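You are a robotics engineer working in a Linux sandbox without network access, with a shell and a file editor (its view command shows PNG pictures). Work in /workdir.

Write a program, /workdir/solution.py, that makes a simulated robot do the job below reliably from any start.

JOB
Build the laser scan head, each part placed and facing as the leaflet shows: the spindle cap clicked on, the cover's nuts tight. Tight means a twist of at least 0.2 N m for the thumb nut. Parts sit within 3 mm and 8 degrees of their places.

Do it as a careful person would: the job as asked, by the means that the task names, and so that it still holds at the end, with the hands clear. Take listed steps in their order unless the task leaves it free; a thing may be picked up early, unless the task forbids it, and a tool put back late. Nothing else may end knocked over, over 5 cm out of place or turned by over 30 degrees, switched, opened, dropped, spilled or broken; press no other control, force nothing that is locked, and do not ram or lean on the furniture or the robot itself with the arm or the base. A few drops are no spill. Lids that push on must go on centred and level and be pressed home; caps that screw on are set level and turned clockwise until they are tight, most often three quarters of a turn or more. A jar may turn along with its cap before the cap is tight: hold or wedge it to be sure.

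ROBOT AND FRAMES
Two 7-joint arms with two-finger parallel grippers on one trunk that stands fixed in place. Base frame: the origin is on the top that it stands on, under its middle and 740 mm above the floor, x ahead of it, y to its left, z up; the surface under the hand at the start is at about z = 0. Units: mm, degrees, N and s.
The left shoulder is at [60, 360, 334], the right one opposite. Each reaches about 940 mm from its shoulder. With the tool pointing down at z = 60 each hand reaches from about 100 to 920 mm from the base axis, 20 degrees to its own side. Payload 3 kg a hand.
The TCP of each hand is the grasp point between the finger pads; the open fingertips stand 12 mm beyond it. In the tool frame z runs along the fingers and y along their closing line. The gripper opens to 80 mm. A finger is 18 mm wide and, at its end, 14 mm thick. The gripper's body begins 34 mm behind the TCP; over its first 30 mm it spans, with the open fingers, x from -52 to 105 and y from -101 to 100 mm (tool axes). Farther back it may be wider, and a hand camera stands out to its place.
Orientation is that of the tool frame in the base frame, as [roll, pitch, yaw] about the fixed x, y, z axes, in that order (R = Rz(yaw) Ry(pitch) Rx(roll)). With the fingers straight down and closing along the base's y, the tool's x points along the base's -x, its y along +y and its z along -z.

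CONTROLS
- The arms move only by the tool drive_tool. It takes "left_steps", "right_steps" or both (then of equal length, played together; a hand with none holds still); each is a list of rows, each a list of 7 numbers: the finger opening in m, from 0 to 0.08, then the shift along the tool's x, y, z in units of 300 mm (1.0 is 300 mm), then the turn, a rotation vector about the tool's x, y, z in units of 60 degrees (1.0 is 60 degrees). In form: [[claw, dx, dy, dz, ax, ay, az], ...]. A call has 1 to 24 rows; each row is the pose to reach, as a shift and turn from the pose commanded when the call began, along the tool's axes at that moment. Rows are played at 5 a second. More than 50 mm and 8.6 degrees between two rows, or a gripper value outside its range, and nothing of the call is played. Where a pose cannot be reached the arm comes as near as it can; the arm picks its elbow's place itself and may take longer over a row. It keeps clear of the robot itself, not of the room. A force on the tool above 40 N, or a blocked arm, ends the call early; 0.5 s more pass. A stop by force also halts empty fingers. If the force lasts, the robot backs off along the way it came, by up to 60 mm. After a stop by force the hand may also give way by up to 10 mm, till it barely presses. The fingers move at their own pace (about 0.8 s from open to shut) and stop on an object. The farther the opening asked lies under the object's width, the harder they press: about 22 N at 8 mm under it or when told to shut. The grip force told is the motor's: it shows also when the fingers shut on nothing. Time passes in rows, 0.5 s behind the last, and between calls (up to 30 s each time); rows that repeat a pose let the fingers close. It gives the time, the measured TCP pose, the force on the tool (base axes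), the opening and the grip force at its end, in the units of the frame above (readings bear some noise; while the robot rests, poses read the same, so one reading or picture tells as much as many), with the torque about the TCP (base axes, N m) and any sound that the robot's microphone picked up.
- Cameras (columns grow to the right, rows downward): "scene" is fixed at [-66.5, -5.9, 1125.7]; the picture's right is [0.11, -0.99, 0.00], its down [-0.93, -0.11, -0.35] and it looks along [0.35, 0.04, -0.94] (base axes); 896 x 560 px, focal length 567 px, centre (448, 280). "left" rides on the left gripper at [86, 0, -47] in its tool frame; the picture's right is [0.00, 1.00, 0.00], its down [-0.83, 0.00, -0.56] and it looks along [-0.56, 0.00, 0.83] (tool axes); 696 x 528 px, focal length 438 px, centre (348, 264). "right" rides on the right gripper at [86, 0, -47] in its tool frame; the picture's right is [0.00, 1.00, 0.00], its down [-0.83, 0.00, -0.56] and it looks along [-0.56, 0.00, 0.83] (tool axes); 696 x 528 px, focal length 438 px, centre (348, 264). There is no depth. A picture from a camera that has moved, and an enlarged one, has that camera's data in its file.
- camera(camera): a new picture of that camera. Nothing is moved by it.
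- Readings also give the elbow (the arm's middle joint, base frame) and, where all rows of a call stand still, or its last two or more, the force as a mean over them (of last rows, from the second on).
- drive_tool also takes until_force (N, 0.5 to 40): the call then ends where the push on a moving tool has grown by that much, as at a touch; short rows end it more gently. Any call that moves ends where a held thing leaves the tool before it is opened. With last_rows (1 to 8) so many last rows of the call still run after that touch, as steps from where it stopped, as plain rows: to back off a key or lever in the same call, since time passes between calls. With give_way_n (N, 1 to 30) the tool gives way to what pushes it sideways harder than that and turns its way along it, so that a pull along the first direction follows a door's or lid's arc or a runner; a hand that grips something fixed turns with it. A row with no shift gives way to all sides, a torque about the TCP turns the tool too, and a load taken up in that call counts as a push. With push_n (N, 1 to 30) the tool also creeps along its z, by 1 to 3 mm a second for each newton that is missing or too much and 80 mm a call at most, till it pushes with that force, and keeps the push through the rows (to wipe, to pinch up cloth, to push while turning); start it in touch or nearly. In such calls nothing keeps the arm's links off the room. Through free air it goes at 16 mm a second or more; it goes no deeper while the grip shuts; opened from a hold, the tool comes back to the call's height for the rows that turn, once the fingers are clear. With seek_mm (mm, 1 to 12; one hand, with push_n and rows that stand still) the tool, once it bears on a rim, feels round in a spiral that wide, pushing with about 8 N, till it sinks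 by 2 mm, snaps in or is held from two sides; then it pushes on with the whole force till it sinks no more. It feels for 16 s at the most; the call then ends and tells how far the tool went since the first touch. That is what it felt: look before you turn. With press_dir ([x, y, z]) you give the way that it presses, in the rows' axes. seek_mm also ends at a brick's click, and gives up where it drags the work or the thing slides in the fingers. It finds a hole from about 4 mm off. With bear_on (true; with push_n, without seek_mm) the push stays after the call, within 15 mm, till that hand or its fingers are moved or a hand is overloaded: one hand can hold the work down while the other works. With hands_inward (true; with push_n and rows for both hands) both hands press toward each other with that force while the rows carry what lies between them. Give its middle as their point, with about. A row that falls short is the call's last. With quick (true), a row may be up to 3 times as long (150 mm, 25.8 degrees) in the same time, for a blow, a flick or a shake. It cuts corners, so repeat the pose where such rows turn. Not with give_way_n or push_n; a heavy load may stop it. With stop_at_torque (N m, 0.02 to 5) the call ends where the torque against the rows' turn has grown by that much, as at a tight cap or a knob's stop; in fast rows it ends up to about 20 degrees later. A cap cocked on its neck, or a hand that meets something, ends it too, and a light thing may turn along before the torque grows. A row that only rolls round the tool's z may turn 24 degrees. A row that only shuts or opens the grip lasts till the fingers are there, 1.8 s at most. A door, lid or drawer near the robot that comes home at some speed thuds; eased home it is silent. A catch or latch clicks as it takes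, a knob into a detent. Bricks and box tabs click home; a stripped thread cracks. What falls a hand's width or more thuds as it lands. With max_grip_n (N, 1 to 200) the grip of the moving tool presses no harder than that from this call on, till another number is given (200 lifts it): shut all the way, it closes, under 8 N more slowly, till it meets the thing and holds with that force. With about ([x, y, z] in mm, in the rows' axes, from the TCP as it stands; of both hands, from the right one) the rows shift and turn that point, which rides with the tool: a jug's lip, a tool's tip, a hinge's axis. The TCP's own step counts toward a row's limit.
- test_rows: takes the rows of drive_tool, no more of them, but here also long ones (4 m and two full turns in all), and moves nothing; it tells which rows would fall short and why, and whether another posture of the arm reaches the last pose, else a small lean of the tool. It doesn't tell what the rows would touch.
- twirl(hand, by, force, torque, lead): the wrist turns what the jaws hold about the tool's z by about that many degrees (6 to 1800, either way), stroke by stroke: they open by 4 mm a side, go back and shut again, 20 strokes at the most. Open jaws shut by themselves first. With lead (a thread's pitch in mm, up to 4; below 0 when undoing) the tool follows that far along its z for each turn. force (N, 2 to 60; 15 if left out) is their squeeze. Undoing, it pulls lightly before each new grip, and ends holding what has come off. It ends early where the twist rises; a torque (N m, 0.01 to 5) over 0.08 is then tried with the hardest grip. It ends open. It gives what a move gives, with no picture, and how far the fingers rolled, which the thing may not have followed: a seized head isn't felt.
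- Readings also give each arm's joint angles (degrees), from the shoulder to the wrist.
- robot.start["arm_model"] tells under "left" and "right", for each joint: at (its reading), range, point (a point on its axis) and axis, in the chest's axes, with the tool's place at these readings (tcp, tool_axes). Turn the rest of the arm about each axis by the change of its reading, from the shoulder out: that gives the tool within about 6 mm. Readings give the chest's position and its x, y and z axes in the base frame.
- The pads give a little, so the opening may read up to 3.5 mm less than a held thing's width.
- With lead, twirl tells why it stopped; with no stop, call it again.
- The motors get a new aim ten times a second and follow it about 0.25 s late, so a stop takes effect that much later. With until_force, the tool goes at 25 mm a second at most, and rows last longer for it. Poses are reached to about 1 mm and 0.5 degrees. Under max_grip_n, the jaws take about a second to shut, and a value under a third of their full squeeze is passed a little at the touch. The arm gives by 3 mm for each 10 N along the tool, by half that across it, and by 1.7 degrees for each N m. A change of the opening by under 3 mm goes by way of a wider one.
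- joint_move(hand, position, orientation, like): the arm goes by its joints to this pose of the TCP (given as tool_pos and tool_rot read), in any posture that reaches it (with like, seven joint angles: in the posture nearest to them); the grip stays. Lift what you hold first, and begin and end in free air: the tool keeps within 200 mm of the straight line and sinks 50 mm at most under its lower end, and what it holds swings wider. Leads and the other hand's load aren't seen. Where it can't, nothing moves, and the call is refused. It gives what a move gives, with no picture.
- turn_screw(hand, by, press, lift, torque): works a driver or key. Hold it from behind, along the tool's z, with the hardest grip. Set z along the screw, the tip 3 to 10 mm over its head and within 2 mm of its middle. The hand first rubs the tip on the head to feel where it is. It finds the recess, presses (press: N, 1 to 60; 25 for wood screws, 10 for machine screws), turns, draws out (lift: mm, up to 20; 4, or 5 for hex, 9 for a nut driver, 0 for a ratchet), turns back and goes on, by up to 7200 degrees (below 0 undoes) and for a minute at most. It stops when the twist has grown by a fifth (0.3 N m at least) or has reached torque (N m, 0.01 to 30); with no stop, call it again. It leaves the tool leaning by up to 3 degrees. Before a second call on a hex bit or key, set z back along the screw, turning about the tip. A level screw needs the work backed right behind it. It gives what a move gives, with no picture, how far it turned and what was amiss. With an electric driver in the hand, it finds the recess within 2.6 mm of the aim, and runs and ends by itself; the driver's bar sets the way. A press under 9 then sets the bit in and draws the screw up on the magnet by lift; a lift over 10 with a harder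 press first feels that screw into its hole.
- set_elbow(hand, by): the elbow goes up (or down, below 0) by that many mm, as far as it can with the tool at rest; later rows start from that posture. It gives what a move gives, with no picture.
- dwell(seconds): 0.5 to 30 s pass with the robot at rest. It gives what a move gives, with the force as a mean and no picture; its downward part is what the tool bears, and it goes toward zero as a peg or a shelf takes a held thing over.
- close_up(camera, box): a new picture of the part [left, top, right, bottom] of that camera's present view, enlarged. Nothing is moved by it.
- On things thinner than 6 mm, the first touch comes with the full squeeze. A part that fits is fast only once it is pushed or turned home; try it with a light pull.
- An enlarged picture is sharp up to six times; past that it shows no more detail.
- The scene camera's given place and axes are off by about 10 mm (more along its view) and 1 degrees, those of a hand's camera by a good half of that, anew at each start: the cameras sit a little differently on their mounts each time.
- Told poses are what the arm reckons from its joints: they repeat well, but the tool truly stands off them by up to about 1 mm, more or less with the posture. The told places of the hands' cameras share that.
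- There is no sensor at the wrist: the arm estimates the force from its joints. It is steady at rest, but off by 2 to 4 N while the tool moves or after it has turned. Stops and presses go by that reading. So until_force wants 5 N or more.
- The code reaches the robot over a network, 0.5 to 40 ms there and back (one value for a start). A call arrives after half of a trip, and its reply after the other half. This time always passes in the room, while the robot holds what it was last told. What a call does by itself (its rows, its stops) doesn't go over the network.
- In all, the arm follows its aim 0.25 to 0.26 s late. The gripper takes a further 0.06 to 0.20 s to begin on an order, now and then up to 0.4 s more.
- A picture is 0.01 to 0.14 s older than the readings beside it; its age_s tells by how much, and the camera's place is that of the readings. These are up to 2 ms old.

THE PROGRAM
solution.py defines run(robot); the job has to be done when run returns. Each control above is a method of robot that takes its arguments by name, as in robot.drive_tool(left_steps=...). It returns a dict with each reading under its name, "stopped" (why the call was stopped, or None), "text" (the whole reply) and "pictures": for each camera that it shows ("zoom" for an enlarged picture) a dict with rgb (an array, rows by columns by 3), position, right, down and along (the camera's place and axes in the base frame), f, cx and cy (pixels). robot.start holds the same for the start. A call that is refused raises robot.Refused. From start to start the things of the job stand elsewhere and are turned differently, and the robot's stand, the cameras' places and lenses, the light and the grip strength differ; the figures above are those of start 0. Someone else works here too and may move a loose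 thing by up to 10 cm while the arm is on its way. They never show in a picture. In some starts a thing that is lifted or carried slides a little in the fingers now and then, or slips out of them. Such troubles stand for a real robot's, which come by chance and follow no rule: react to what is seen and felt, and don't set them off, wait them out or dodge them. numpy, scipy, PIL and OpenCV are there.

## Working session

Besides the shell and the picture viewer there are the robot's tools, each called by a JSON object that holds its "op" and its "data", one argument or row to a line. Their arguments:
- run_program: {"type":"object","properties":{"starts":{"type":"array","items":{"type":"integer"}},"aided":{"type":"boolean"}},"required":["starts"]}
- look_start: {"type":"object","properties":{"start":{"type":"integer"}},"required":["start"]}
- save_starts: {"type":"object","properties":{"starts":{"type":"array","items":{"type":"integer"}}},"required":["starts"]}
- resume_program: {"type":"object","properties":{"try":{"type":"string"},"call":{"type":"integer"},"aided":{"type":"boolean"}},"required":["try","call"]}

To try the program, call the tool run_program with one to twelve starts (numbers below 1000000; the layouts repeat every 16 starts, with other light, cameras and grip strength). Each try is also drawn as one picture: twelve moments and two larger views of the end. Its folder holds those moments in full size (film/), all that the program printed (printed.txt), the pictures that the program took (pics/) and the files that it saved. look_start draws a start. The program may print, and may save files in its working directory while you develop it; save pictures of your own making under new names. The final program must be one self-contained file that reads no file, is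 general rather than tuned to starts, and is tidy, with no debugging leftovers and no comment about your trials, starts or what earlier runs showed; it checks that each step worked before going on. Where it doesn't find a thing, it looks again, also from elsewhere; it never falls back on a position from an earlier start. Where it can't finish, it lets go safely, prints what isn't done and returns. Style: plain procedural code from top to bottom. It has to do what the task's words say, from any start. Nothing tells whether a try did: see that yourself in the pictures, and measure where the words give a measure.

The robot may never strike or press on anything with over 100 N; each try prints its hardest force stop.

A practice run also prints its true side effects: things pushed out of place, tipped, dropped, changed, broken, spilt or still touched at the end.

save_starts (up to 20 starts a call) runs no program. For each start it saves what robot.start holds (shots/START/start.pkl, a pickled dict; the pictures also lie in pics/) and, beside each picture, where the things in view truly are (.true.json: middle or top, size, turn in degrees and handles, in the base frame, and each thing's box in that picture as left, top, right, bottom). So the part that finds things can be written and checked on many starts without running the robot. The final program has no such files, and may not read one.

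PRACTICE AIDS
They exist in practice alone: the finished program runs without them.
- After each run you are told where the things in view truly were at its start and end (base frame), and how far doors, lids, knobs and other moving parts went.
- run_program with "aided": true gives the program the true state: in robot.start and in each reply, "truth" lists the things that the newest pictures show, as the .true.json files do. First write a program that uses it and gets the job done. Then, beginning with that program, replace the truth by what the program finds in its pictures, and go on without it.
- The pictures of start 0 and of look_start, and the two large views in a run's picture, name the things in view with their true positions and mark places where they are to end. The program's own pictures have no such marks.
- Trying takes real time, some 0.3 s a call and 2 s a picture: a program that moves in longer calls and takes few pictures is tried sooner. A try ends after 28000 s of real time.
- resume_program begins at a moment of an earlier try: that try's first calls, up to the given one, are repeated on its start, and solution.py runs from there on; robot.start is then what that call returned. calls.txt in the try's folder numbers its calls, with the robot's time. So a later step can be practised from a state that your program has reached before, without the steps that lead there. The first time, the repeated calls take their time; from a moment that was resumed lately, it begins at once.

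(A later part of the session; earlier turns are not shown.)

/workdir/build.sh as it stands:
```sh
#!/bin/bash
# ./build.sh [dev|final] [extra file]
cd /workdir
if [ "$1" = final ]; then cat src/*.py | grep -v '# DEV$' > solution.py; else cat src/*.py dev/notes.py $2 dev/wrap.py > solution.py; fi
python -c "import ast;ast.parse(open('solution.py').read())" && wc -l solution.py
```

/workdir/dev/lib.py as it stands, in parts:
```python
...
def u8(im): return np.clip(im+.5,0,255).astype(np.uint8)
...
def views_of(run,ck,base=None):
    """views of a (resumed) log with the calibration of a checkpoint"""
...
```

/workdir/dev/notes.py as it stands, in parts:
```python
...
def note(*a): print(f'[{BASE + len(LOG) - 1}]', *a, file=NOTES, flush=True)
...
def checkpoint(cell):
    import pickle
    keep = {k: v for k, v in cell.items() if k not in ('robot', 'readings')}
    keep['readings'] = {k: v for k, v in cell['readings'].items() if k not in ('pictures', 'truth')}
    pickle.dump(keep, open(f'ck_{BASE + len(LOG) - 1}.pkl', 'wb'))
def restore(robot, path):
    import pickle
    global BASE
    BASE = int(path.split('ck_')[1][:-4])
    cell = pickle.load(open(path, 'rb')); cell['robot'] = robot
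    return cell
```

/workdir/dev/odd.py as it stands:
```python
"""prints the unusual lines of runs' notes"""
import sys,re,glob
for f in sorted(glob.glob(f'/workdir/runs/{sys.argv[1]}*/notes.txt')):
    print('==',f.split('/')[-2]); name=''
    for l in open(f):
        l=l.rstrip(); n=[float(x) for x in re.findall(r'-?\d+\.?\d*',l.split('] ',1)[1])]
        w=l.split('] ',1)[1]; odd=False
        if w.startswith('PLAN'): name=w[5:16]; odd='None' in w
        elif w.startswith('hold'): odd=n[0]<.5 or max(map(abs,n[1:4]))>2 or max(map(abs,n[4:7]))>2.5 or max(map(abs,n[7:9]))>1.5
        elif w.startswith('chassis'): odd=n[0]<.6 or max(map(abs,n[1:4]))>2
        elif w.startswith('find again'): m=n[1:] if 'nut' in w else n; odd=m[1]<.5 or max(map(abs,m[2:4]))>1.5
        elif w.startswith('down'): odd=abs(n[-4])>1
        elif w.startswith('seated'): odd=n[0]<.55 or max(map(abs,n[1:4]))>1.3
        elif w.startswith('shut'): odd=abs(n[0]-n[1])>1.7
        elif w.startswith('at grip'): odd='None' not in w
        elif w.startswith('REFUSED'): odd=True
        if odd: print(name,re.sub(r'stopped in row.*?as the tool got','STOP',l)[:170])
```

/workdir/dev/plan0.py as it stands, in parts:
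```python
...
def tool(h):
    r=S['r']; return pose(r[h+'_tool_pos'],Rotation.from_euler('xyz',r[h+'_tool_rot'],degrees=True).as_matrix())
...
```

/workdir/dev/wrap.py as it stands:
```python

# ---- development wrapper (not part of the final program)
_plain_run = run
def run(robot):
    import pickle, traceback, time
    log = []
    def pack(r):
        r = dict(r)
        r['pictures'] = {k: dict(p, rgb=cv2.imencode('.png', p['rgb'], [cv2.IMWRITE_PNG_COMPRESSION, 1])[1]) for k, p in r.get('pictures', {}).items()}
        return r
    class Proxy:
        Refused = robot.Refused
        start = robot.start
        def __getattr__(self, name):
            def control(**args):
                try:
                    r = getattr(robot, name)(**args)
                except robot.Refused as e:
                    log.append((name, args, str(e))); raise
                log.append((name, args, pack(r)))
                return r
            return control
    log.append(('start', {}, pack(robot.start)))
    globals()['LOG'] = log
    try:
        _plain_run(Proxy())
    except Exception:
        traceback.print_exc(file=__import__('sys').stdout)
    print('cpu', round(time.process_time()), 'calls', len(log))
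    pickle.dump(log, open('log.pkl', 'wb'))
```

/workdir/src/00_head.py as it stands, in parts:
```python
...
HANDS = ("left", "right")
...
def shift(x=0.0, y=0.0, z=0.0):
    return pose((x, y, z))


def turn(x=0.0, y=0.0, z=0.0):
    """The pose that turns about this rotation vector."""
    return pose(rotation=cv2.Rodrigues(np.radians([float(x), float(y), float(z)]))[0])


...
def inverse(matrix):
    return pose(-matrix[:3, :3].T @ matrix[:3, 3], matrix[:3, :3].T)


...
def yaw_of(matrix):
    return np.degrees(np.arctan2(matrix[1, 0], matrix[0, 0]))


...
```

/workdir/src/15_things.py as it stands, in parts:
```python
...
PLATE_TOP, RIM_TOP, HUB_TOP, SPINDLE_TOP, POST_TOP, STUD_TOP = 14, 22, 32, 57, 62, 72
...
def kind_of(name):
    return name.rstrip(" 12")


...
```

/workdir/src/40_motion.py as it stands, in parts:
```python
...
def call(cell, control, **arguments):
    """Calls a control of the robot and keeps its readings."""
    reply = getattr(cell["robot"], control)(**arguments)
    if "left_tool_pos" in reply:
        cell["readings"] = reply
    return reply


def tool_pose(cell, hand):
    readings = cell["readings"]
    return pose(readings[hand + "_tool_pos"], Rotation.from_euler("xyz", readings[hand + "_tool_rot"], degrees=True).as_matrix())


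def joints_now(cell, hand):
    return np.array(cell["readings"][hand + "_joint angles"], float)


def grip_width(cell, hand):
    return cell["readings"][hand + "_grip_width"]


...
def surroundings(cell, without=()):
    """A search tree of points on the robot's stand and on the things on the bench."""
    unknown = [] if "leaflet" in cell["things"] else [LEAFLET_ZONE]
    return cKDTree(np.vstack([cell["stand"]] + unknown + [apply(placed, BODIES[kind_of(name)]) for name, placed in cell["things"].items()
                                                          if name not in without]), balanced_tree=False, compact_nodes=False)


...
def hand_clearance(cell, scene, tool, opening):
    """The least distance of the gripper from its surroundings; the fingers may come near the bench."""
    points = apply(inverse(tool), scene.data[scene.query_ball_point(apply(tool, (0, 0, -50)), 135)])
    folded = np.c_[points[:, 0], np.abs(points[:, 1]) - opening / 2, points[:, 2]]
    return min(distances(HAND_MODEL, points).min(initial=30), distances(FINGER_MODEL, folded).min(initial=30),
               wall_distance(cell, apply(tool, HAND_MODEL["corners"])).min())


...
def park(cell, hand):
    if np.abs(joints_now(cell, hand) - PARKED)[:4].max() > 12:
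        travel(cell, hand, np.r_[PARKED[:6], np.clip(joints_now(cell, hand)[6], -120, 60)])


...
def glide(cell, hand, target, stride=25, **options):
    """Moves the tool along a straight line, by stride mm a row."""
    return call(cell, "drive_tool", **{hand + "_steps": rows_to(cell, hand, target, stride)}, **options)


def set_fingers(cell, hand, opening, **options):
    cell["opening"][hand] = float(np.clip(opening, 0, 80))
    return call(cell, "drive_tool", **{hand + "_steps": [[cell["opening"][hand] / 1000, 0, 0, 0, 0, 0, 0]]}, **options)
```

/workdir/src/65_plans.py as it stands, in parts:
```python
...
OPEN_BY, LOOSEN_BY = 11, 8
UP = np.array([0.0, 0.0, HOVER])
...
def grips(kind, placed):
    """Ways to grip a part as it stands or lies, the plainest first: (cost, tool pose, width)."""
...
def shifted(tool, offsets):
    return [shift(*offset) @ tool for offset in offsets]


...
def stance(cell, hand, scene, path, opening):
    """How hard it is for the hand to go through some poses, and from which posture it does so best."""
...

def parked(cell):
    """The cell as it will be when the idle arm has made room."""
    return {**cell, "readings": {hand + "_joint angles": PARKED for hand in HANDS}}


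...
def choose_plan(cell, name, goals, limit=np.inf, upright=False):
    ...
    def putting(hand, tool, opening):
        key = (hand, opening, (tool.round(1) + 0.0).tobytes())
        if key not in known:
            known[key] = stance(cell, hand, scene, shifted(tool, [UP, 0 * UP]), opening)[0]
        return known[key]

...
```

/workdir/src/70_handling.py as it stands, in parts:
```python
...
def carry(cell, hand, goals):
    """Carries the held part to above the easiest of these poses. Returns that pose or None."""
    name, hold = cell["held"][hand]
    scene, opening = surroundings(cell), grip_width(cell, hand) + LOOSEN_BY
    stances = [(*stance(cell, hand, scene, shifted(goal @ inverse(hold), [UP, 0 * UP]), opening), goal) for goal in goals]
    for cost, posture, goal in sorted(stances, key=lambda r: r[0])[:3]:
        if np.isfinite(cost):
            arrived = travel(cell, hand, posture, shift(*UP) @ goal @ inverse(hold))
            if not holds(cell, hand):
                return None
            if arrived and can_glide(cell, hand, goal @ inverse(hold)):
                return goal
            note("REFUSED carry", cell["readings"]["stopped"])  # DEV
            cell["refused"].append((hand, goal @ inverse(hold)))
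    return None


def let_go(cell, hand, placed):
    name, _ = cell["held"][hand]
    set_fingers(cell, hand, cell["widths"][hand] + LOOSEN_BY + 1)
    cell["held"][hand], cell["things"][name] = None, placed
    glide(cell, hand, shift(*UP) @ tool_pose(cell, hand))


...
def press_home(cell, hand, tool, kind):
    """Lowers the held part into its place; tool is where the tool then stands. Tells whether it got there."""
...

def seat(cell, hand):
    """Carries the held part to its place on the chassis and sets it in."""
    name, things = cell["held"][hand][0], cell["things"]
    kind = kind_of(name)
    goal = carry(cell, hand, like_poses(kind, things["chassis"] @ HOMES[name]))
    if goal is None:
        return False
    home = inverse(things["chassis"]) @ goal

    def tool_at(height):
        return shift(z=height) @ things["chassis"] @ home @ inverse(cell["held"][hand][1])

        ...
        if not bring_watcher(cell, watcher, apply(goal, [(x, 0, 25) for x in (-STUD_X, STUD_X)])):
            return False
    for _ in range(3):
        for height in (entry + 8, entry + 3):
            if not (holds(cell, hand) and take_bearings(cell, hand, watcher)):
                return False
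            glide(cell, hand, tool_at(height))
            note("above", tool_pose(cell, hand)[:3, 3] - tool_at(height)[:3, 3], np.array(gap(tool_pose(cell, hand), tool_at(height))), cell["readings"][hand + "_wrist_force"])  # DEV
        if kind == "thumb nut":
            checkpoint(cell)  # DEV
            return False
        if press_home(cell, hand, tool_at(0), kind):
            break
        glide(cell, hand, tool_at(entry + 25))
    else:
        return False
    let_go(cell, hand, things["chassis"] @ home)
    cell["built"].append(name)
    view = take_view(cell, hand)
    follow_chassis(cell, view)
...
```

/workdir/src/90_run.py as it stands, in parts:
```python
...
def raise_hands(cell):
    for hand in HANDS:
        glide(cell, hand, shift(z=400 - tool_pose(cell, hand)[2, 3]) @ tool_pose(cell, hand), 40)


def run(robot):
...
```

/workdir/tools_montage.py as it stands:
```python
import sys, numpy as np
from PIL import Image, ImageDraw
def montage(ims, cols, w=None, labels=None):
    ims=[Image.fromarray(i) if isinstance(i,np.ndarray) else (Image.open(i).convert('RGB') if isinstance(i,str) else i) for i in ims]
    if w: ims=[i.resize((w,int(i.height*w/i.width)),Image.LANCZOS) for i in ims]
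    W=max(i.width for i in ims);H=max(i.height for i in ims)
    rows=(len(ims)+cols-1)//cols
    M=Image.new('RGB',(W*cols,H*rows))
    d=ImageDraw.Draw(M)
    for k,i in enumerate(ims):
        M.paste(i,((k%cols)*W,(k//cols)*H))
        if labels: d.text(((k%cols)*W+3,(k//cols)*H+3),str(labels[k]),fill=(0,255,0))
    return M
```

```bash
cd /workdir; cat runs/019_start7/notes.txt | cut -c1-170; ls runs/019_start7 runs/019_start7/pics; python - <<'E'
exec(open('/workdir/dev/lib.py').read())
from PIL import Image
cell,V=views_of('019_start7','019_start7/'+sorted(os.path.basename(f)[:-4] for f in glob.glob('/workdir/runs/019_start7/ck_*'))[-1])
print({k:(v['hand'],v['image'].shape) for k,v in V.items()})
big=[v for v in V.values() if v['image'].shape[0]>600]
small=[v for v in V.values() if v['image'].shape[0]<600]
a=u8(big[-1]['image']); b=np.vstack([u8(v['image']) for v in small[-2:]])
h=min(len(a),len(b))
Image.fromarray(np.hstack([a[:h],b[:h]])).resize((1560,int(h*1560/(a.shape[1]+b.shape[1])))).save('/workdir/view/a.png')
E
```

```text
[276] PLAN clear cover ('clear cover', 'left', 'seat', 1.6, 16, 180, [73.0, 61.0, -0.0, 56.0, -0.0, 63.0, 22.0])
[280] find again clear cover 1569 0.81 off truth [-0.53 -0.74 -0.05] yaw 0.5 tilt 0.0/0
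[282] find again clear cover 1496 0.77 off truth [-0.33 -0.02  0.32] yaw 0.3 tilt 0.0/0
[284] shut 15.8 of 16 45.1
[286] lifted 15.8 [1.2, 0.4, -1.4] None
[294] chassis 0.81 [ 0.02 -0.39 -0.19] [ 0.13  0.03 -0.09]
[294] hold 0.94 [-0.15 -0.13 -0.14] [0.   0.   0.04] off truth [-0.25 -0.31  0.06] yaw 0.3 tilt 0.0/0
[295] above [-0.23 -0.28  0.35] [0.5  0.34] [-1.2, 0.1, -2.4]
[299] chassis 0.8 [-0.01 -0.34 -0.19] [ 0.15  0.01 -0.09]
[299] hold 0.94 [ 0.16 -0.26 -0.16] [-0.08 -0.    0.12] off truth [-0.23 -0.59  1.62] yaw 0.1 tilt 0.3/0
[300] above [ 0.65 -0.05 -0.1 ] [0.66 0.21] [-0.7, -1.0, -2.5]
[301] down False [0.05 0.15 0.1 ] [-0.7, -0.3, 1.1] None
[304] chassis 0.86 [-0.02  0.83 -0.74] [0.1  0.   0.01]
[304] seated 0.91 [ 0.99  0.31 -1.35] [-0.24 -0.56  0.03] off truth [-0.05 -0.26 -0.62] yaw 0.2 tilt 0.0/0
[304] PLAN thumb nut 1 ('thumb nut 1', 'right', 'seat', 1.5, 25.5, 180, [-2.0, 7.0, -0.0, 150.0, 0.0, 23.0, 59.0])
[310] find again thumb nut 1 1034 0.7 off truth [-0.39  0.15  0.2 ] yaw -6.6 tilt 0.0/0
[312] find again thumb nut 1 1043 0.71 off truth [-0.46  0.8   0.37] yaw -6.4 tilt 0.0/0
[314] shut 25.7 of 25.5 45.3
[315] lifted 25.7 [0.8, -1.1, -1.0] None
[318] chassis 0.81 [ 0.36 -1.59  0.39] [-0.04 -0.02 -0.09]
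[318] hold 0.71 [-0.21 -0.13 -0.07] [-0.05 -0.09 -0.05] off truth [-0.19 -1.01  0.43] yaw 1.2 tilt 0.2/0
[319] above [-0.4   0.02 -0.29] [0.5  0.21] [0.9, -1.2, 0.0]
[320] chassis 0.8 [0.08 0.28 0.12] [ 0.01 -0.02 -0.01]
[320] hold 0.7 [ 0.05 -0.27  0.13] [-0.02 -0.05 -0.1 ] off truth [-0.16 -0.77  0.29] yaw 1.2 tilt 0.2/0
[321] above [0.47 0.3  0.3 ] [0.63 0.4 ] [1.2, -2.6, -1.2]
runs/019_start7:
calls.txt
ck_276.pkl
ck_304.pkl
ck_321.pkl
film
film.png
log.pkl
notes.txt
pics
printed.txt
solution.py

runs/019_start7/pics:
311_left.json
311_left.png
315_left.json
315_left.png
317_left.json
317_left.png
327_zoom.json
327_zoom.png
328_zoom.json
328_zoom.png
329_zoom.json
329_zoom.png
330_zoom.json
330_zoom.png
332_zoom.json
332_zoom.png
333_zoom.json
333_zoom.png
334_zoom.json
334_zoom.png
335_zoom.json
335_zoom.png
340_left.json
340_left.png
347_right.json
347_right.png
349_right.json
349_right.png
355_right.json
355_right.png
357_right.json
357_right.png
{280: ('left', (528, 696, 3)), 282: ('left', (528, 696, 3)), 291: ('right', (1056, 1392, 3)), 296: ('right', (1056, 1392, 3)), 304: ('left', (528, 696, 3)), 310: ('right', (528, 696, 3)), 312: ('right', (528, 696, 3)), 318: ('right', (528, 696, 3)), 320: ('right', (528, 696, 3))}
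```

View /workdir/view/a.png

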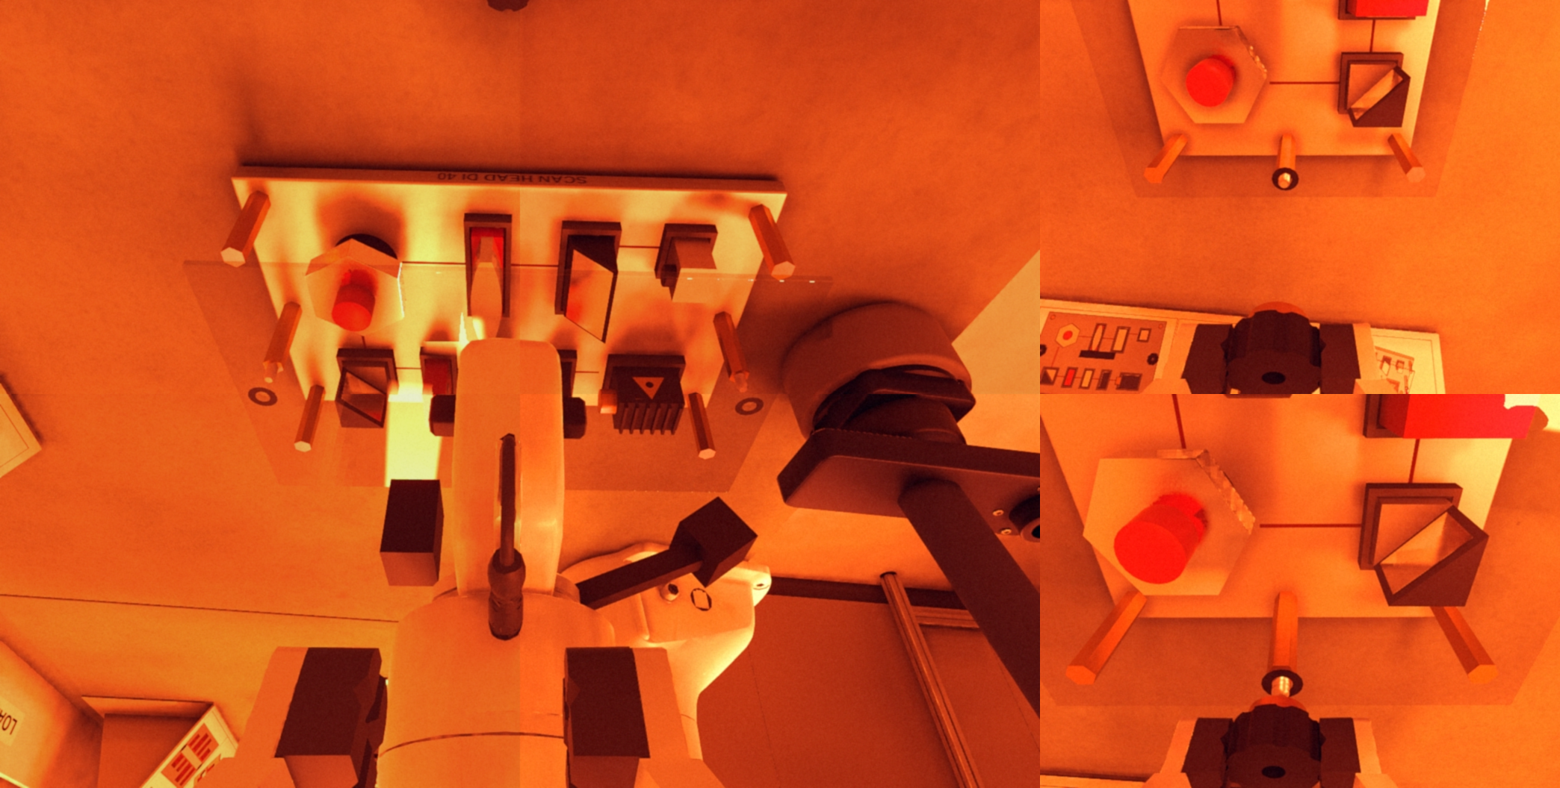

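```bash
cd /workdir
cat > dev/x1.py <<'E'

def run(robot):
    cell=restore(robot,'/workdir/runs/019_start7/ck_321.pkl'); hand='right'
    T=tool_pose(cell,hand); note(T[:3,3], joints_now(cell,hand))
    def rep(r): note(tool_pose(cell,hand)[:3,3]-T[:3,3], yaw_of(tool_pose(cell,hand)), joints_now(cell,hand)[6], grip_width(cell,hand), r[hand+'_wrist_force'], r[hand+'_moment'], r['stopped'], {k:v for k,v in r.items() if not k.startswith(('left','right','chest','pictures','truth','text'))})
    r=glide(cell,hand,shift(z=-10)@T,1.5,until_force=6); rep(r)
    for k in range(4):
        r=call(cell,'twirl',hand=hand,by=1800,force=15,torque=0.3,lead=1); rep(r)
        note(r['text'].split('\nt:')[0][:600])
        t=call(cell,'camera',camera=hand)['truth']; note([x for x in t if 'nut' in x['name']][0])
        if 'tight' in r['text'] or 'torque' in r['text']: break
    cell['opening'][hand]=40
    glide(cell,hand,shift(z=60)@tool_pose(cell,hand))
E
./build.sh dev dev/x1.py
```

```text
1595 solution.py
```

{"op": "resume_program", "data": {
  "try": "runs/019_start7",
  "call": 321,
  "aided": true
}}

```text
start 7: the program ran to its end; ended at 550 s after 8 calls; force stops 0; side effects: none; picture: runs/020_start7/film.png
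truly, at the start (base frame, mm): scan head chassis middle [240.0, -13.0, 36.0], turned 8.0 degrees; laser module middle [381.0, 242.0, 21.0], turned 118.0 degrees; collimator lens middle [439.0, 260.0, 21.0], turned -36.0 degrees; slit plate middle [280.0, 256.0, 21.0], turned -13.0 degrees; beam shaper middle [461.0, -38.0, 18.0], turned -56.0 degrees; corner mirror middle [183.0, 254.0, 20.0], turned 59.0 degrees; scan lens middle [426.0, 35.0, 18.0], turned -14.0 degrees; sloped mirror middle [453.0, 118.0, 18.0], turned -172.0 degrees; beam sensor middle [391.0, 140.0, 16.0], turned 62.0 degrees; polygon mirror middle [491.0, -113.0, 7.0], turned -161.0 degrees; clear cover middle [291.0, -389.0, 12.0], turned -51.0 degrees; spindle cap middle [286.0, 142.0, 8.0], turned -164.0 degrees; thumb nut middle [493.0, -375.0, 9.0], turned -116.0 degrees; thumb nut middle [269.0, -189.0, 9.0], turned -125.0 degrees; leaflet middle [671.0, -14.0, 133.0], turned -90.0 degrees
truly, at the end (base frame, mm): scan head chassis middle [241.0, -13.0, 36.0], turned 8.0 degrees; laser module middle [151.0, 25.0, 35.0], turned 8.0 degrees; collimator lens middle [202.0, 32.0, 35.0], turned 8.0 degrees; slit plate middle [240.0, 37.0, 35.0], turned 7.0 degrees; beam shaper middle [278.0, 43.0, 32.0], turned 8.0 degrees; corner mirror middle [323.0, 49.0, 34.0], turned 8.0 degrees; scan lens middle [257.0, -47.0, 32.0], turned 8.0 degrees; sloped mirror middle [204.0, -54.0, 32.0], turned 8.0 degrees; beam sensor middle [157.0, -75.0, 30.0], turned 7.0 degrees; polygon mirror middle [325.0, -38.0, 39.0], turned -172.0 degrees; clear cover middle [241.0, -13.0, 74.0], turned 8.0 degrees; spindle cap middle [325.0, -38.0, 54.0], turned 159.0 degrees; thumb nut middle [367.0, 4.0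, 75.0], turned 50.0 degrees; thumb nut middle [269.0, -189.0, 9.0], turned -125.0 degrees; leaflet middle [671.0, -14.0, 133.0], turned -90.0 degrees
cpu 1 calls 9
```

```bash
cd /workdir && cat runs/020_start7/notes.txt | cut -c1-900; cat runs/020_start7/printed.txt | cut -c1-300
```

```text
[321] [367.9   5.4  92.2] [ 48.6  14.9   1.1 141.4  -1.4  24.   42.9]
[322] [-0.6 -0.6 -2.4] -171.80000000000004 42.4 24.4 [-1.9, 0.1, 0.5] [-0.24, -0.29, -0.09] stopped in row 3 (right hand): the force on the tool changed by as much as was asked; the commanded pose now lies on the row's line, as far along as the tool got {'stopped': "stopped in row 3 (right hand): the force on the tool changed by as much as was asked; the commanded pose now lies on the row's line, as far along as the tool got", 't': 389.1, 'stopped in row 3 (right hand)': "the force on the tool changed by as much as was asked; the commanded pose now lies on the row's line, as far along as the tool got"}
[323] [-0.5 -1.2 -6.4] 87.19999999999999 118.5 38.8 [-0.4, 0.2, 0.2] [-0.39, 0.75, -0.16] None {'stopped': None, 't': 456.2, 'fingers rolled': 1000.0, 'strokes': 7}
[323] t: 456.2
left_tool_pos: [361.6, 359.7, 564.5]
left_tool_rot: [-179.8, 0.0, -120.0]
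left_wrist_force: [-0.1, 0.5, -0.9]
left_mean force: [-0.61, 0.82, -0.55]
left_moment: [-0.16, -0.18, 0.05]
left_grip_width: 24.8
left_gripper_force: 0.1
left_joint angles: [-0.2, -42.2, 0.1, 122.3, 0.2, 99.8, 59.9]
left_elbow: [-91.0, 359.0, 623.2]
right_tool_pos: [367.4, 4.2, 85.8]
right_tool_rot: [-179.2, 0.0, 87.2]
right_wrist_force: [-0.4, 0.2, 0.2]
right_mean force: [-0.34, 0.47, 0.35]
right_moment: [-0.39, 0.75, -0.16]
right_grip_width: 38.8
right_gripper_force: 0.0
right_joint angles: [95.0, 22.0, -41.0,
[324] {'name': 'thumb nut', 'centre': [367.0, 5.0, 78.0], 'size': [27.0, 27.0, 18.0], 'yaw': 20.0, 'tilt': 0, 'foot_top_z': [69.0, 87.0]}
[325] [-0.5 -1.3 -9.2] 86.39999999999999 118.1 38.8 [-0.4, 1.0, 0.6] [-0.51, 0.67, 0.1] None {'stopped': None, 't': 522.4, 'fingers rolled': 900.0, 'strokes': 6}
[325] t: 522.4
left_tool_pos: [361.6, 359.8, 564.5]
left_tool_rot: [-179.8, 0.0, -120.0]
left_wrist_force: [0.2, 0.7, -1.3]
left_mean force: [0.22, 0.81, -1.41]
left_moment: [-0.19, -0.02, 0.0]
left_grip_width: 24.8
left_gripper_force: 0.0
left_joint angles: [-0.2, -42.2, 0.1, 122.3, 0.2, 99.8, 59.9]
left_elbow: [-91.0, 359.0, 623.2]
right_tool_pos: [367.4, 4.1, 83.0]
right_tool_rot: [-179.4, -0.9, 86.4]
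right_wrist_force: [-0.4, 1.0, 0.6]
right_mean force: [-0.59, 1.05, 0.87]
right_moment: [-0.51, 0.67, 0.1]
right_grip_width: 38.8
right_gripper_force: 0.1
right_joint angles: [93.4, 21.9, -39.2, 140
[326] {'name': 'thumb nut', 'centre': [367.0, 5.0, 75.0], 'size': [27.0, 27.0, 18.0], 'yaw': -161.0, 'tilt': 0, 'foot_top_z': [66.0, 84.0]}
[327] [-0.4 -1.5 -9.6] 151.4 65.4 39.0 [-0.2, -1.0, 0.3] [0.02, 0.27, -0.25] the twist at the wrist rose to the torque asked for {'stopped': 'the twist at the wrist rose to the torque asked for', 't': 549.1, 'fingers rolled': 149.0, 'strokes': 3}
[327] t: 549.1
left_tool_pos: [361.6, 359.7, 564.5]
left_tool_rot: [-179.8, 0.0, -120.0]
left_wrist_force: [-1.0, 1.8, -1.5]
left_mean force: [-0.5, 1.63, -1.47]
left_moment: [-0.42, -0.21, 0.05]
left_grip_width: 24.8
left_gripper_force: 0.2
left_joint angles: [-0.2, -42.2, 0.1, 122.2, 0.2, 99.8, 59.9]
left_elbow: [-91.0, 359.0, 623.2]
right_tool_pos: [367.5, 3.9, 82.6]
right_tool_rot: [179.8, -1.2, 151.4]
right_wrist_force: [-0.2, -1.0, 0.3]
right_mean force: [-0.26, -0.83, 0.04]
right_moment: [0.02, 0.27, -0.25]
right_grip_width: 39.0
right_gripper_force: 0.1
right_joint angles: [70.7, 17.4, -18.8
[328] {'name': 'thumb nut', 'centre': [367.0, 4.0, 75.0], 'size': [27.0, 27.0, 18.0], 'yaw': 50.0, 'tilt': 0, 'foot_top_z': [66.0, 84.0]}
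cpu 1 calls 9
```

```bash
cd /workdir
cat > dev/x1.py <<'E'

def roll(cell, hand, angle):
    count = int(abs(angle) / 22) + 1
    return call(cell, "drive_tool", **{hand + "_steps": [[cell["opening"][hand] / 1000, 0, 0, 0, 0, 0, angle * k / count / 60] for k in range(1, count + 1)]})
def run(robot):
    cell=restore(robot,'/workdir/runs/019_start7/ck_321.pkl'); hand='right'
    T=tool_pose(cell,hand); note(cell['arms'][hand]['range'][6])
    def rep(r):
        t=[x for x in call(cell,'camera',camera=hand)['truth'] if 'nut' in x['name']][0] if r['stopped'] or k<3 else None
        note(tool_pose(cell,hand)[:3,3]-T[:3,3], joints_now(cell,hand)[[2,6]], r[hand+'_moment'][2], r['t'], r.get('fingers rolled'), r.get('strokes'), r['stopped'] and r['stopped'][:80], r.get('heard'), t and (t['centre'],t['yaw'],t['tilt']))
    k=0
    r=glide(cell,hand,shift(z=-10)@T,1.5,until_force=6); rep(r)
    stroke=30
    for k in range(40):
        r=call(cell,'twirl',hand=hand,by=stroke,force=15,torque=0.25,lead=1)
        if k<3 or k%5==0 or r['stopped']: rep(r)
        cell['opening'][hand]=grip_width(cell,hand)
        if r['stopped']: break
        stroke=90; roll(cell,hand,-stroke)
    for torque in (.3,.4,.5,.7,1.,1.5):
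        roll(cell,hand,-10-joints_now(cell,hand)[6])
        r=call(cell,'twirl',hand=hand,by=60,force=15,torque=torque,lead=1); k=0; note(torque); rep(r)
    glide(cell,hand,shift(z=60)@tool_pose(cell,hand))
E
./build.sh dev dev/x1.py
```

```text
1605 solution.py
```

{"op": "resume_program", "data": {
  "try": "runs/019_start7",
  "call": 321,
  "aided": true
}}

```text
start 7: the program ran to its end; ended at 679 s after 72 calls; force stops 0; side effects: none; picture: runs/021_start7/film.png
truly, at the start (base frame, mm): scan head chassis middle [240.0, -13.0, 36.0], turned 8.0 degrees; laser module middle [381.0, 242.0, 21.0], turned 118.0 degrees; collimator lens middle [439.0, 260.0, 21.0], turned -36.0 degrees; slit plate middle [280.0, 256.0, 21.0], turned -13.0 degrees; beam shaper middle [461.0, -38.0, 18.0], turned -56.0 degrees; corner mirror middle [183.0, 254.0, 20.0], turned 59.0 degrees; scan lens middle [426.0, 35.0, 18.0], turned -14.0 degrees; sloped mirror middle [453.0, 118.0, 18.0], turned -172.0 degrees; beam sensor middle [391.0, 140.0, 16.0], turned 62.0 degrees; polygon mirror middle [491.0, -113.0, 7.0], turned -161.0 degrees; clear cover middle [291.0, -389.0, 12.0], turned -51.0 degrees; spindle cap middle [286.0, 142.0, 8.0], turned -164.0 degrees; thumb nut middle [493.0, -375.0, 9.0], turned -116.0 degrees; thumb nut middle [269.0, -189.0, 9.0], turned -125.0 degrees; leaflet middle [671.0, -14.0, 133.0], turned -90.0 degrees
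truly, at the end (base frame, mm): scan head chassis middle [241.0, -13.0, 36.0], turned 8.0 degrees; laser module middle [151.0, 25.0, 35.0], turned 8.0 degrees; collimator lens middle [202.0, 32.0, 35.0], turned 8.0 degrees; slit plate middle [240.0, 38.0, 35.0], turned 8.0 degrees; beam shaper middle [277.0, 43.0, 32.0], turned 8.0 degrees; corner mirror middle [323.0, 49.0, 34.0], turned 8.0 degrees; scan lens middle [257.0, -46.0, 32.0], turned 8.0 degrees; sloped mirror middle [204.0, -54.0, 32.0], turned 8.0 degrees; beam sensor middle [157.0, -75.0, 30.0], turned 8.0 degrees; polygon mirror middle [325.0, -38.0, 39.0], turned -172.0 degrees; clear cover middle [241.0, -13.0, 74.0], turned 8.0 degrees; spindle cap middle [325.0, -37.0, 54.0], turned 159.0 degrees; thumb nut middle [367.0, 5.0, 75.0], turned 69.0 degrees; thumb nut middle [269.0, -189.0, 9.0], turned -125.0 degrees; leaflet middle [671.0, -14.0, 133.0], turned -90.0 degrees
cpu 2 calls 73
```

```bash
cd /workdir && cat runs/021_start7/notes.txt | cut -c1-220
```

```text
[321] [-209.  119.]
[323] [-0.6 -0.6 -2.4] [ 1.3 42.4] -0.09 389.1 None None stopped in row 3 (right hand): the force on the tool changed by as much as was a None ([367.0, 5.0, 82.0], -60.0, 0)
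[325] [-0.3 -1.  -2.6] [-3.3 70. ] -0.32 394.2 30.0 1 None None ([367.0, 5.0, 80.0], -89.0, 0)
[328] [-0.5 -1.  -2.7] [ 1.3 72.3] -0.26 404.1 90.0 2 None None ([367.0, 5.0, 80.0], -179.0, 0)
[331] [-0.8 -0.9 -2.9] [ 2.2 72.8] -0.36 413.9 90.0 2 None None ([367.0, 5.0, 80.0], 91.0, 0)
[337] [ 0.  -1.  -2.9] [ 4.1 73.2] 0.01 443.1 90.0 2 None None None
[347] [-0.9 -0.8 -3.8] [ 5.7 74.4] -0.15 491.7 90.0 2 None None None
[357] [-1.  -0.7 -4.6] [ 6.4 74.9] -0.14 540.2 90.0 2 None None None
[367] [-0.7 -0.8 -5.7] [ 6.5 75.1] -0.03 588.9 90.0 2 None None None
[374] [-0.6 -0.7 -6. ] [18.6 10.9] -0.22 623.1 12.0 2 the twist at the wrist rose to the torque asked for None ([367.0, 5.0, 75.0], 72.0, 0)
[376] 0.3
[377] [ 0.2 -0.7 -5.9] [11.9 46.3] -0.24 631.6 60.0 1 None None ([367.0, 5.0, 75.0], 70.0, 0)
[379] 0.4
[380] [ 0.  -0.6 -5.7] [11.2 49.8] -0.4 641.0 60.0 1 None None ([367.0, 5.0, 75.0], 70.0, 0)
[382] 0.5
[383] [-0.3 -1.1 -5.5] [11.1 50.2] -0.15 650.7 60.0 1 None None ([367.0, 5.0, 75.0], 70.0, 0)
[385] 0.7
[386] [-0.5 -0.9 -5.4] [11.  50.2] -0.07 659.8 60.0 1 None None ([367.0, 5.0, 75.0], 70.0, 0)
[388] 1.0
[389] [-0.5 -1.  -5.3] [11.3 49.6] -0.19 668.4 60.0 1 None None ([367.0, 5.0, 75.0], 69.0, 0)
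[391] 1.5
[392] [-0.6 -0.8 -5.3] [11.4 49.5] -0.11 676.9 60.0 1 None None ([367.0, 5.0, 75.0], 69.0, 0)
```

```bash
cd /workdir && cat > dev/x1.py <<'E'

def roll(cell, hand, angle, still=0, **o):
    count = int(abs(angle) / 22) + 1
    return call(cell, "drive_tool", **{hand + "_steps": [[cell["opening"][hand] / 1000, 0, 0, 0, 0, 0, angle * min(k,count) / count / 60] for k in range(1, count + 1+still)]}, **o)
def run(robot):
    cell=restore(robot,'/workdir/runs/019_start7/ck_321.pkl'); hand='right'; cell['readings']=robot.start; cell['opening'][hand]=38
    glide(cell,hand,shift(z=-4)@tool_pose(cell,hand))
    roll(cell,hand,-60-joints_now(cell,hand)[6]+70)
    set_fingers(cell,hand,0); roll(cell,hand,-90); out=[]
    for k in range(26):
        r=roll(cell,hand,10 if k<5 else 6,2)
        t=[x for x in call(cell,'camera',camera=hand)['truth'] if 'nut' in x['name']][0] if k%3==0 else None
        out.append(f"{joints_now(cell,hand)[6]:.0f}:{r[hand+'_moment'][2]:.2f}"+(f"({t['yaw']:.0f})" if t else '')+(f" {r.get('heard')}" if r.get('heard') else '')+(' STOP' if r['stopped'] else ''))
    note(*out)
E
./build.sh dev dev/x1.py; tail -3 runs/021_start7/calls.txt | cut -c1-100
```

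```text
1596 solution.py
391 676.9 s twirl
392 676.9 s camera
393 678.6 s drive_tool
```

{"op": "resume_program", "data": {
  "try": "runs/021_start7",
  "call": 392,
  "aided": true
}}

```text
start 7: the program ran to its end; ended at 711 s after 39 calls; force stops 0; side effects: head nut is still touched; picture: runs/022_start7/film.png
truly, at the start (base frame, mm): scan head chassis middle [240.0, -13.0, 36.0], turned 8.0 degrees; laser module middle [381.0, 242.0, 21.0], turned 118.0 degrees; collimator lens middle [439.0, 260.0, 21.0], turned -36.0 degrees; slit plate middle [280.0, 256.0, 21.0], turned -13.0 degrees; beam shaper middle [461.0, -38.0, 18.0], turned -56.0 degrees; corner mirror middle [183.0, 254.0, 20.0], turned 59.0 degrees; scan lens middle [426.0, 35.0, 18.0], turned -14.0 degrees; sloped mirror middle [453.0, 118.0, 18.0], turned -172.0 degrees; beam sensor middle [391.0, 140.0, 16.0], turned 62.0 degrees; polygon mirror middle [491.0, -113.0, 7.0], turned -161.0 degrees; clear cover middle [291.0, -389.0, 12.0], turned -51.0 degrees; spindle cap middle [286.0, 142.0, 8.0], turned -164.0 degrees; thumb nut middle [493.0, -375.0, 9.0], turned -116.0 degrees; thumb nut middle [269.0, -189.0, 9.0], turned -125.0 degrees; leaflet middle [671.0, -14.0, 133.0], turned -90.0 degrees
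truly, at the end (base frame, mm): scan head chassis middle [241.0, -13.0, 36.0], turned 8.0 degrees; laser module middle [151.0, 25.0, 35.0], turned 8.0 degrees; collimator lens middle [202.0, 32.0, 35.0], turned 8.0 degrees; slit plate middle [240.0, 38.0, 35.0], turned 8.0 degrees; beam shaper middle [277.0, 43.0, 32.0], turned 8.0 degrees; corner mirror middle [323.0, 49.0, 34.0], turned 8.0 degrees; scan lens middle [257.0, -46.0, 32.0], turned 8.0 degrees; sloped mirror middle [204.0, -54.0, 32.0], turned 8.0 degrees; beam sensor middle [157.0, -75.0, 30.0], turned 8.0 degrees; polygon mirror middle [325.0, -38.0, 39.0], turned -172.0 degrees; clear cover middle [241.0, -13.0, 74.0], turned 8.0 degrees; spindle cap middle [325.0, -37.0, 54.0], turned 159.0 degrees; thumb nut middle [367.0, 5.0, 75.0], turned 38.0 degrees; thumb nut middle [269.0, -189.0, 9.0], turned -125.0 degrees; leaflet middle [671.0, -14.0, 133.0], turned -90.0 degrees
cpu 2 calls 40
```

```bash
cd /workdir && cat runs/022_start7/notes.txt; cat runs/022_start7/printed.txt | head
```

```text
[360] -57:-0.11(149) -48:-0.17 -40:-0.16 -31:-0.17(119) -22:-0.10 -16:-0.31 -11:-0.03(97) -6:-0.17 -1:-0.19 5:-0.11(79) 10:-0.07 15:0.03 21:0.11(61) 26:0.16 31:0.05 36:0.21(45) 42:0.47 48:0.32 53:0.34(40) 59:0.02 65:-0.11 70:-0.17(39) 76:-0.23 80:0.24 86:0.38(38) 92:0.13
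cpu 2 calls 40
```

```bash
cd /workdir
python - <<'E'
def sub(f,a,b):
    s=open(f).read(); assert s.count(a)==1,(f,a,s.count(a)); open(f,'w').write(s.replace(a,b))
f='src/70_handling.py'
sub(f,'''def seat(cell, hand):''','''def roll_room(cell, hand, tool):
    """How far the hand can roll about its axis from this pose: degrees back and forth."""
    scene, ends = surroundings(cell, ["chassis", *cell["built"]]), []
    low, high = cell["arms"][hand]["range"][6] + (10, -10) - joints_now(cell, hand)[6]
    for step in (-5, 5):
        angle = 0
        while low < angle + step < high and abs(angle) < 140 and hand_clearance(cell, scene, tool @ turn(z=angle + step), 40) > 5:
            angle += step
        ends.append(angle)
    return max(ends[0], min(ends[1], 70) - 140), min(ends[1], max(ends[0], -70) + 140)


def screw_down(cell, hand, tool):
    """Sets the held nut on its stud and turns it tight, stroke by stroke; tool is where the tool stands when it is down."""
    back, forth = roll_room(cell, hand, tool)
    glide(cell, hand, shift(z=2) @ tool, 1.5, until_force=6)
    note("on stud", back, forth, tool_pose(cell, hand)[:3, 3] - tool[:3, 3])  # DEV
    stroke, rolled, tight = max(forth, 10), 0, 0
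    while rolled < 2600 and tight < 2:
        reply = call(cell, "twirl", hand=hand, by=stroke, force=30, torque=0.4, lead=1)
        cell["opening"][hand] = grip_width(cell, hand)
        rolled += max(reply.get("fingers rolled", 0), 15)
        tight += bool(tight or reply["stopped"] and rolled > 1800)
        if reply["stopped"] or tight: note("twirl", rolled, reply["stopped"], tool_pose(cell, hand)[:3, 3] - tool[:3, 3], reply.get("heard"))  # DEV
        if tight < 2:
            glide(cell, hand, tool @ turn(z=back))
        stroke = max(min(forth - back, 35 if tight else 140), 10)
    return True


def seat(cell, hand):''')
sub(f,'''        if kind == "thumb nut":
            checkpoint(cell)  # DEV
            return False
        if press_home(cell, hand, tool_at(0), kind):''','''        if screw_down(cell, hand, tool_at(0)) if kind == "thumb nut" else press_home(cell, hand, tool_at(0), kind):''')
sub(f,'''    set_fingers(cell, hand, cell["widths"][hand] + LOOSEN_BY + 1)
''','''    set_fingers(cell, hand, max(cell["opening"][hand], cell["widths"][hand] + LOOSEN_BY + 1))
''')
sub(f,'''    stances = [(*stance(cell, hand, scene, shifted(goal @ inverse(hold), [UP, 0 * UP]), opening), goal) for goal in goals]''',
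'''    stances = [(*stance(cell, hand, scene, way_down(name, goal @ inverse(hold)), opening), goal) for goal in goals]''')
f='src/65_plans.py'
sub(f,'stance(cell, hand, scene, shifted(tool, [UP, 0 * UP]), opening)[0]','stance(cell, hand, scene, way_down(name, tool), opening)[0]')
sub(f,'''def parked(cell):''','''def way_down(name, tool):
    """The poses that the tool goes through to set a part down; a nut on its stud is also turned."""
    turns = (15, 30) if kind_of(name) == "thumb nut" and tool[2, 3] > STUD_TOP else ()
    return [shift(*UP) @ tool, tool] + [tool @ turn(z=angle) for angle in turns]


def parked(cell):''')
sub('src/90_run.py','''                break
''','''                break
    for hand in HANDS:
        park(cell, hand)
''')
sub('dev/odd.py',"elif w.startswith('REFUSED'): odd=True","elif w.startswith(('REFUSED','STOPPED','LOST','twirl','on stud')): odd=True")
sub('dev/odd.py',"odd=abs(n[-4])>1","odd=abs(n[2])>1.2 or 'cap' in name")
E
./build.sh dev; python dev/t_plan.py 0 13
```

```text
1617 solution.py
0 t=17 corner mirror [177. 185.] right c=1.6 w=26 lean=0 j5=-3 STAND [380. 100.]; slit plate [145. 120.] right c=6.5 w=32 lean=15 j5=25; beam shaper [237. 336.] right c=8.0 w=32 lean=15 j5=-2; clear cover [ 283. -386.] left c=0.5 w=16 lean=0 j5=0
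13 t=62 spindle cap [311. 368.] left c=7.8 w=20 lean=15 j5=-4; beam sensor [245. 224.] right c=7.5 w=22 lean=0 j5=0 STAND [400.   0.]; beam sensor [400.   0.] left c=7.1 w=23.6 lean=15 j5=25; clear cover [ 241. -461.] right c=16.1 w=20 lean=30 j5=65 SIDE PUSH [ 276. -458.]; clear cover [ 276. -458.] left c=6.3 w=16 lean=15 j5=2
```

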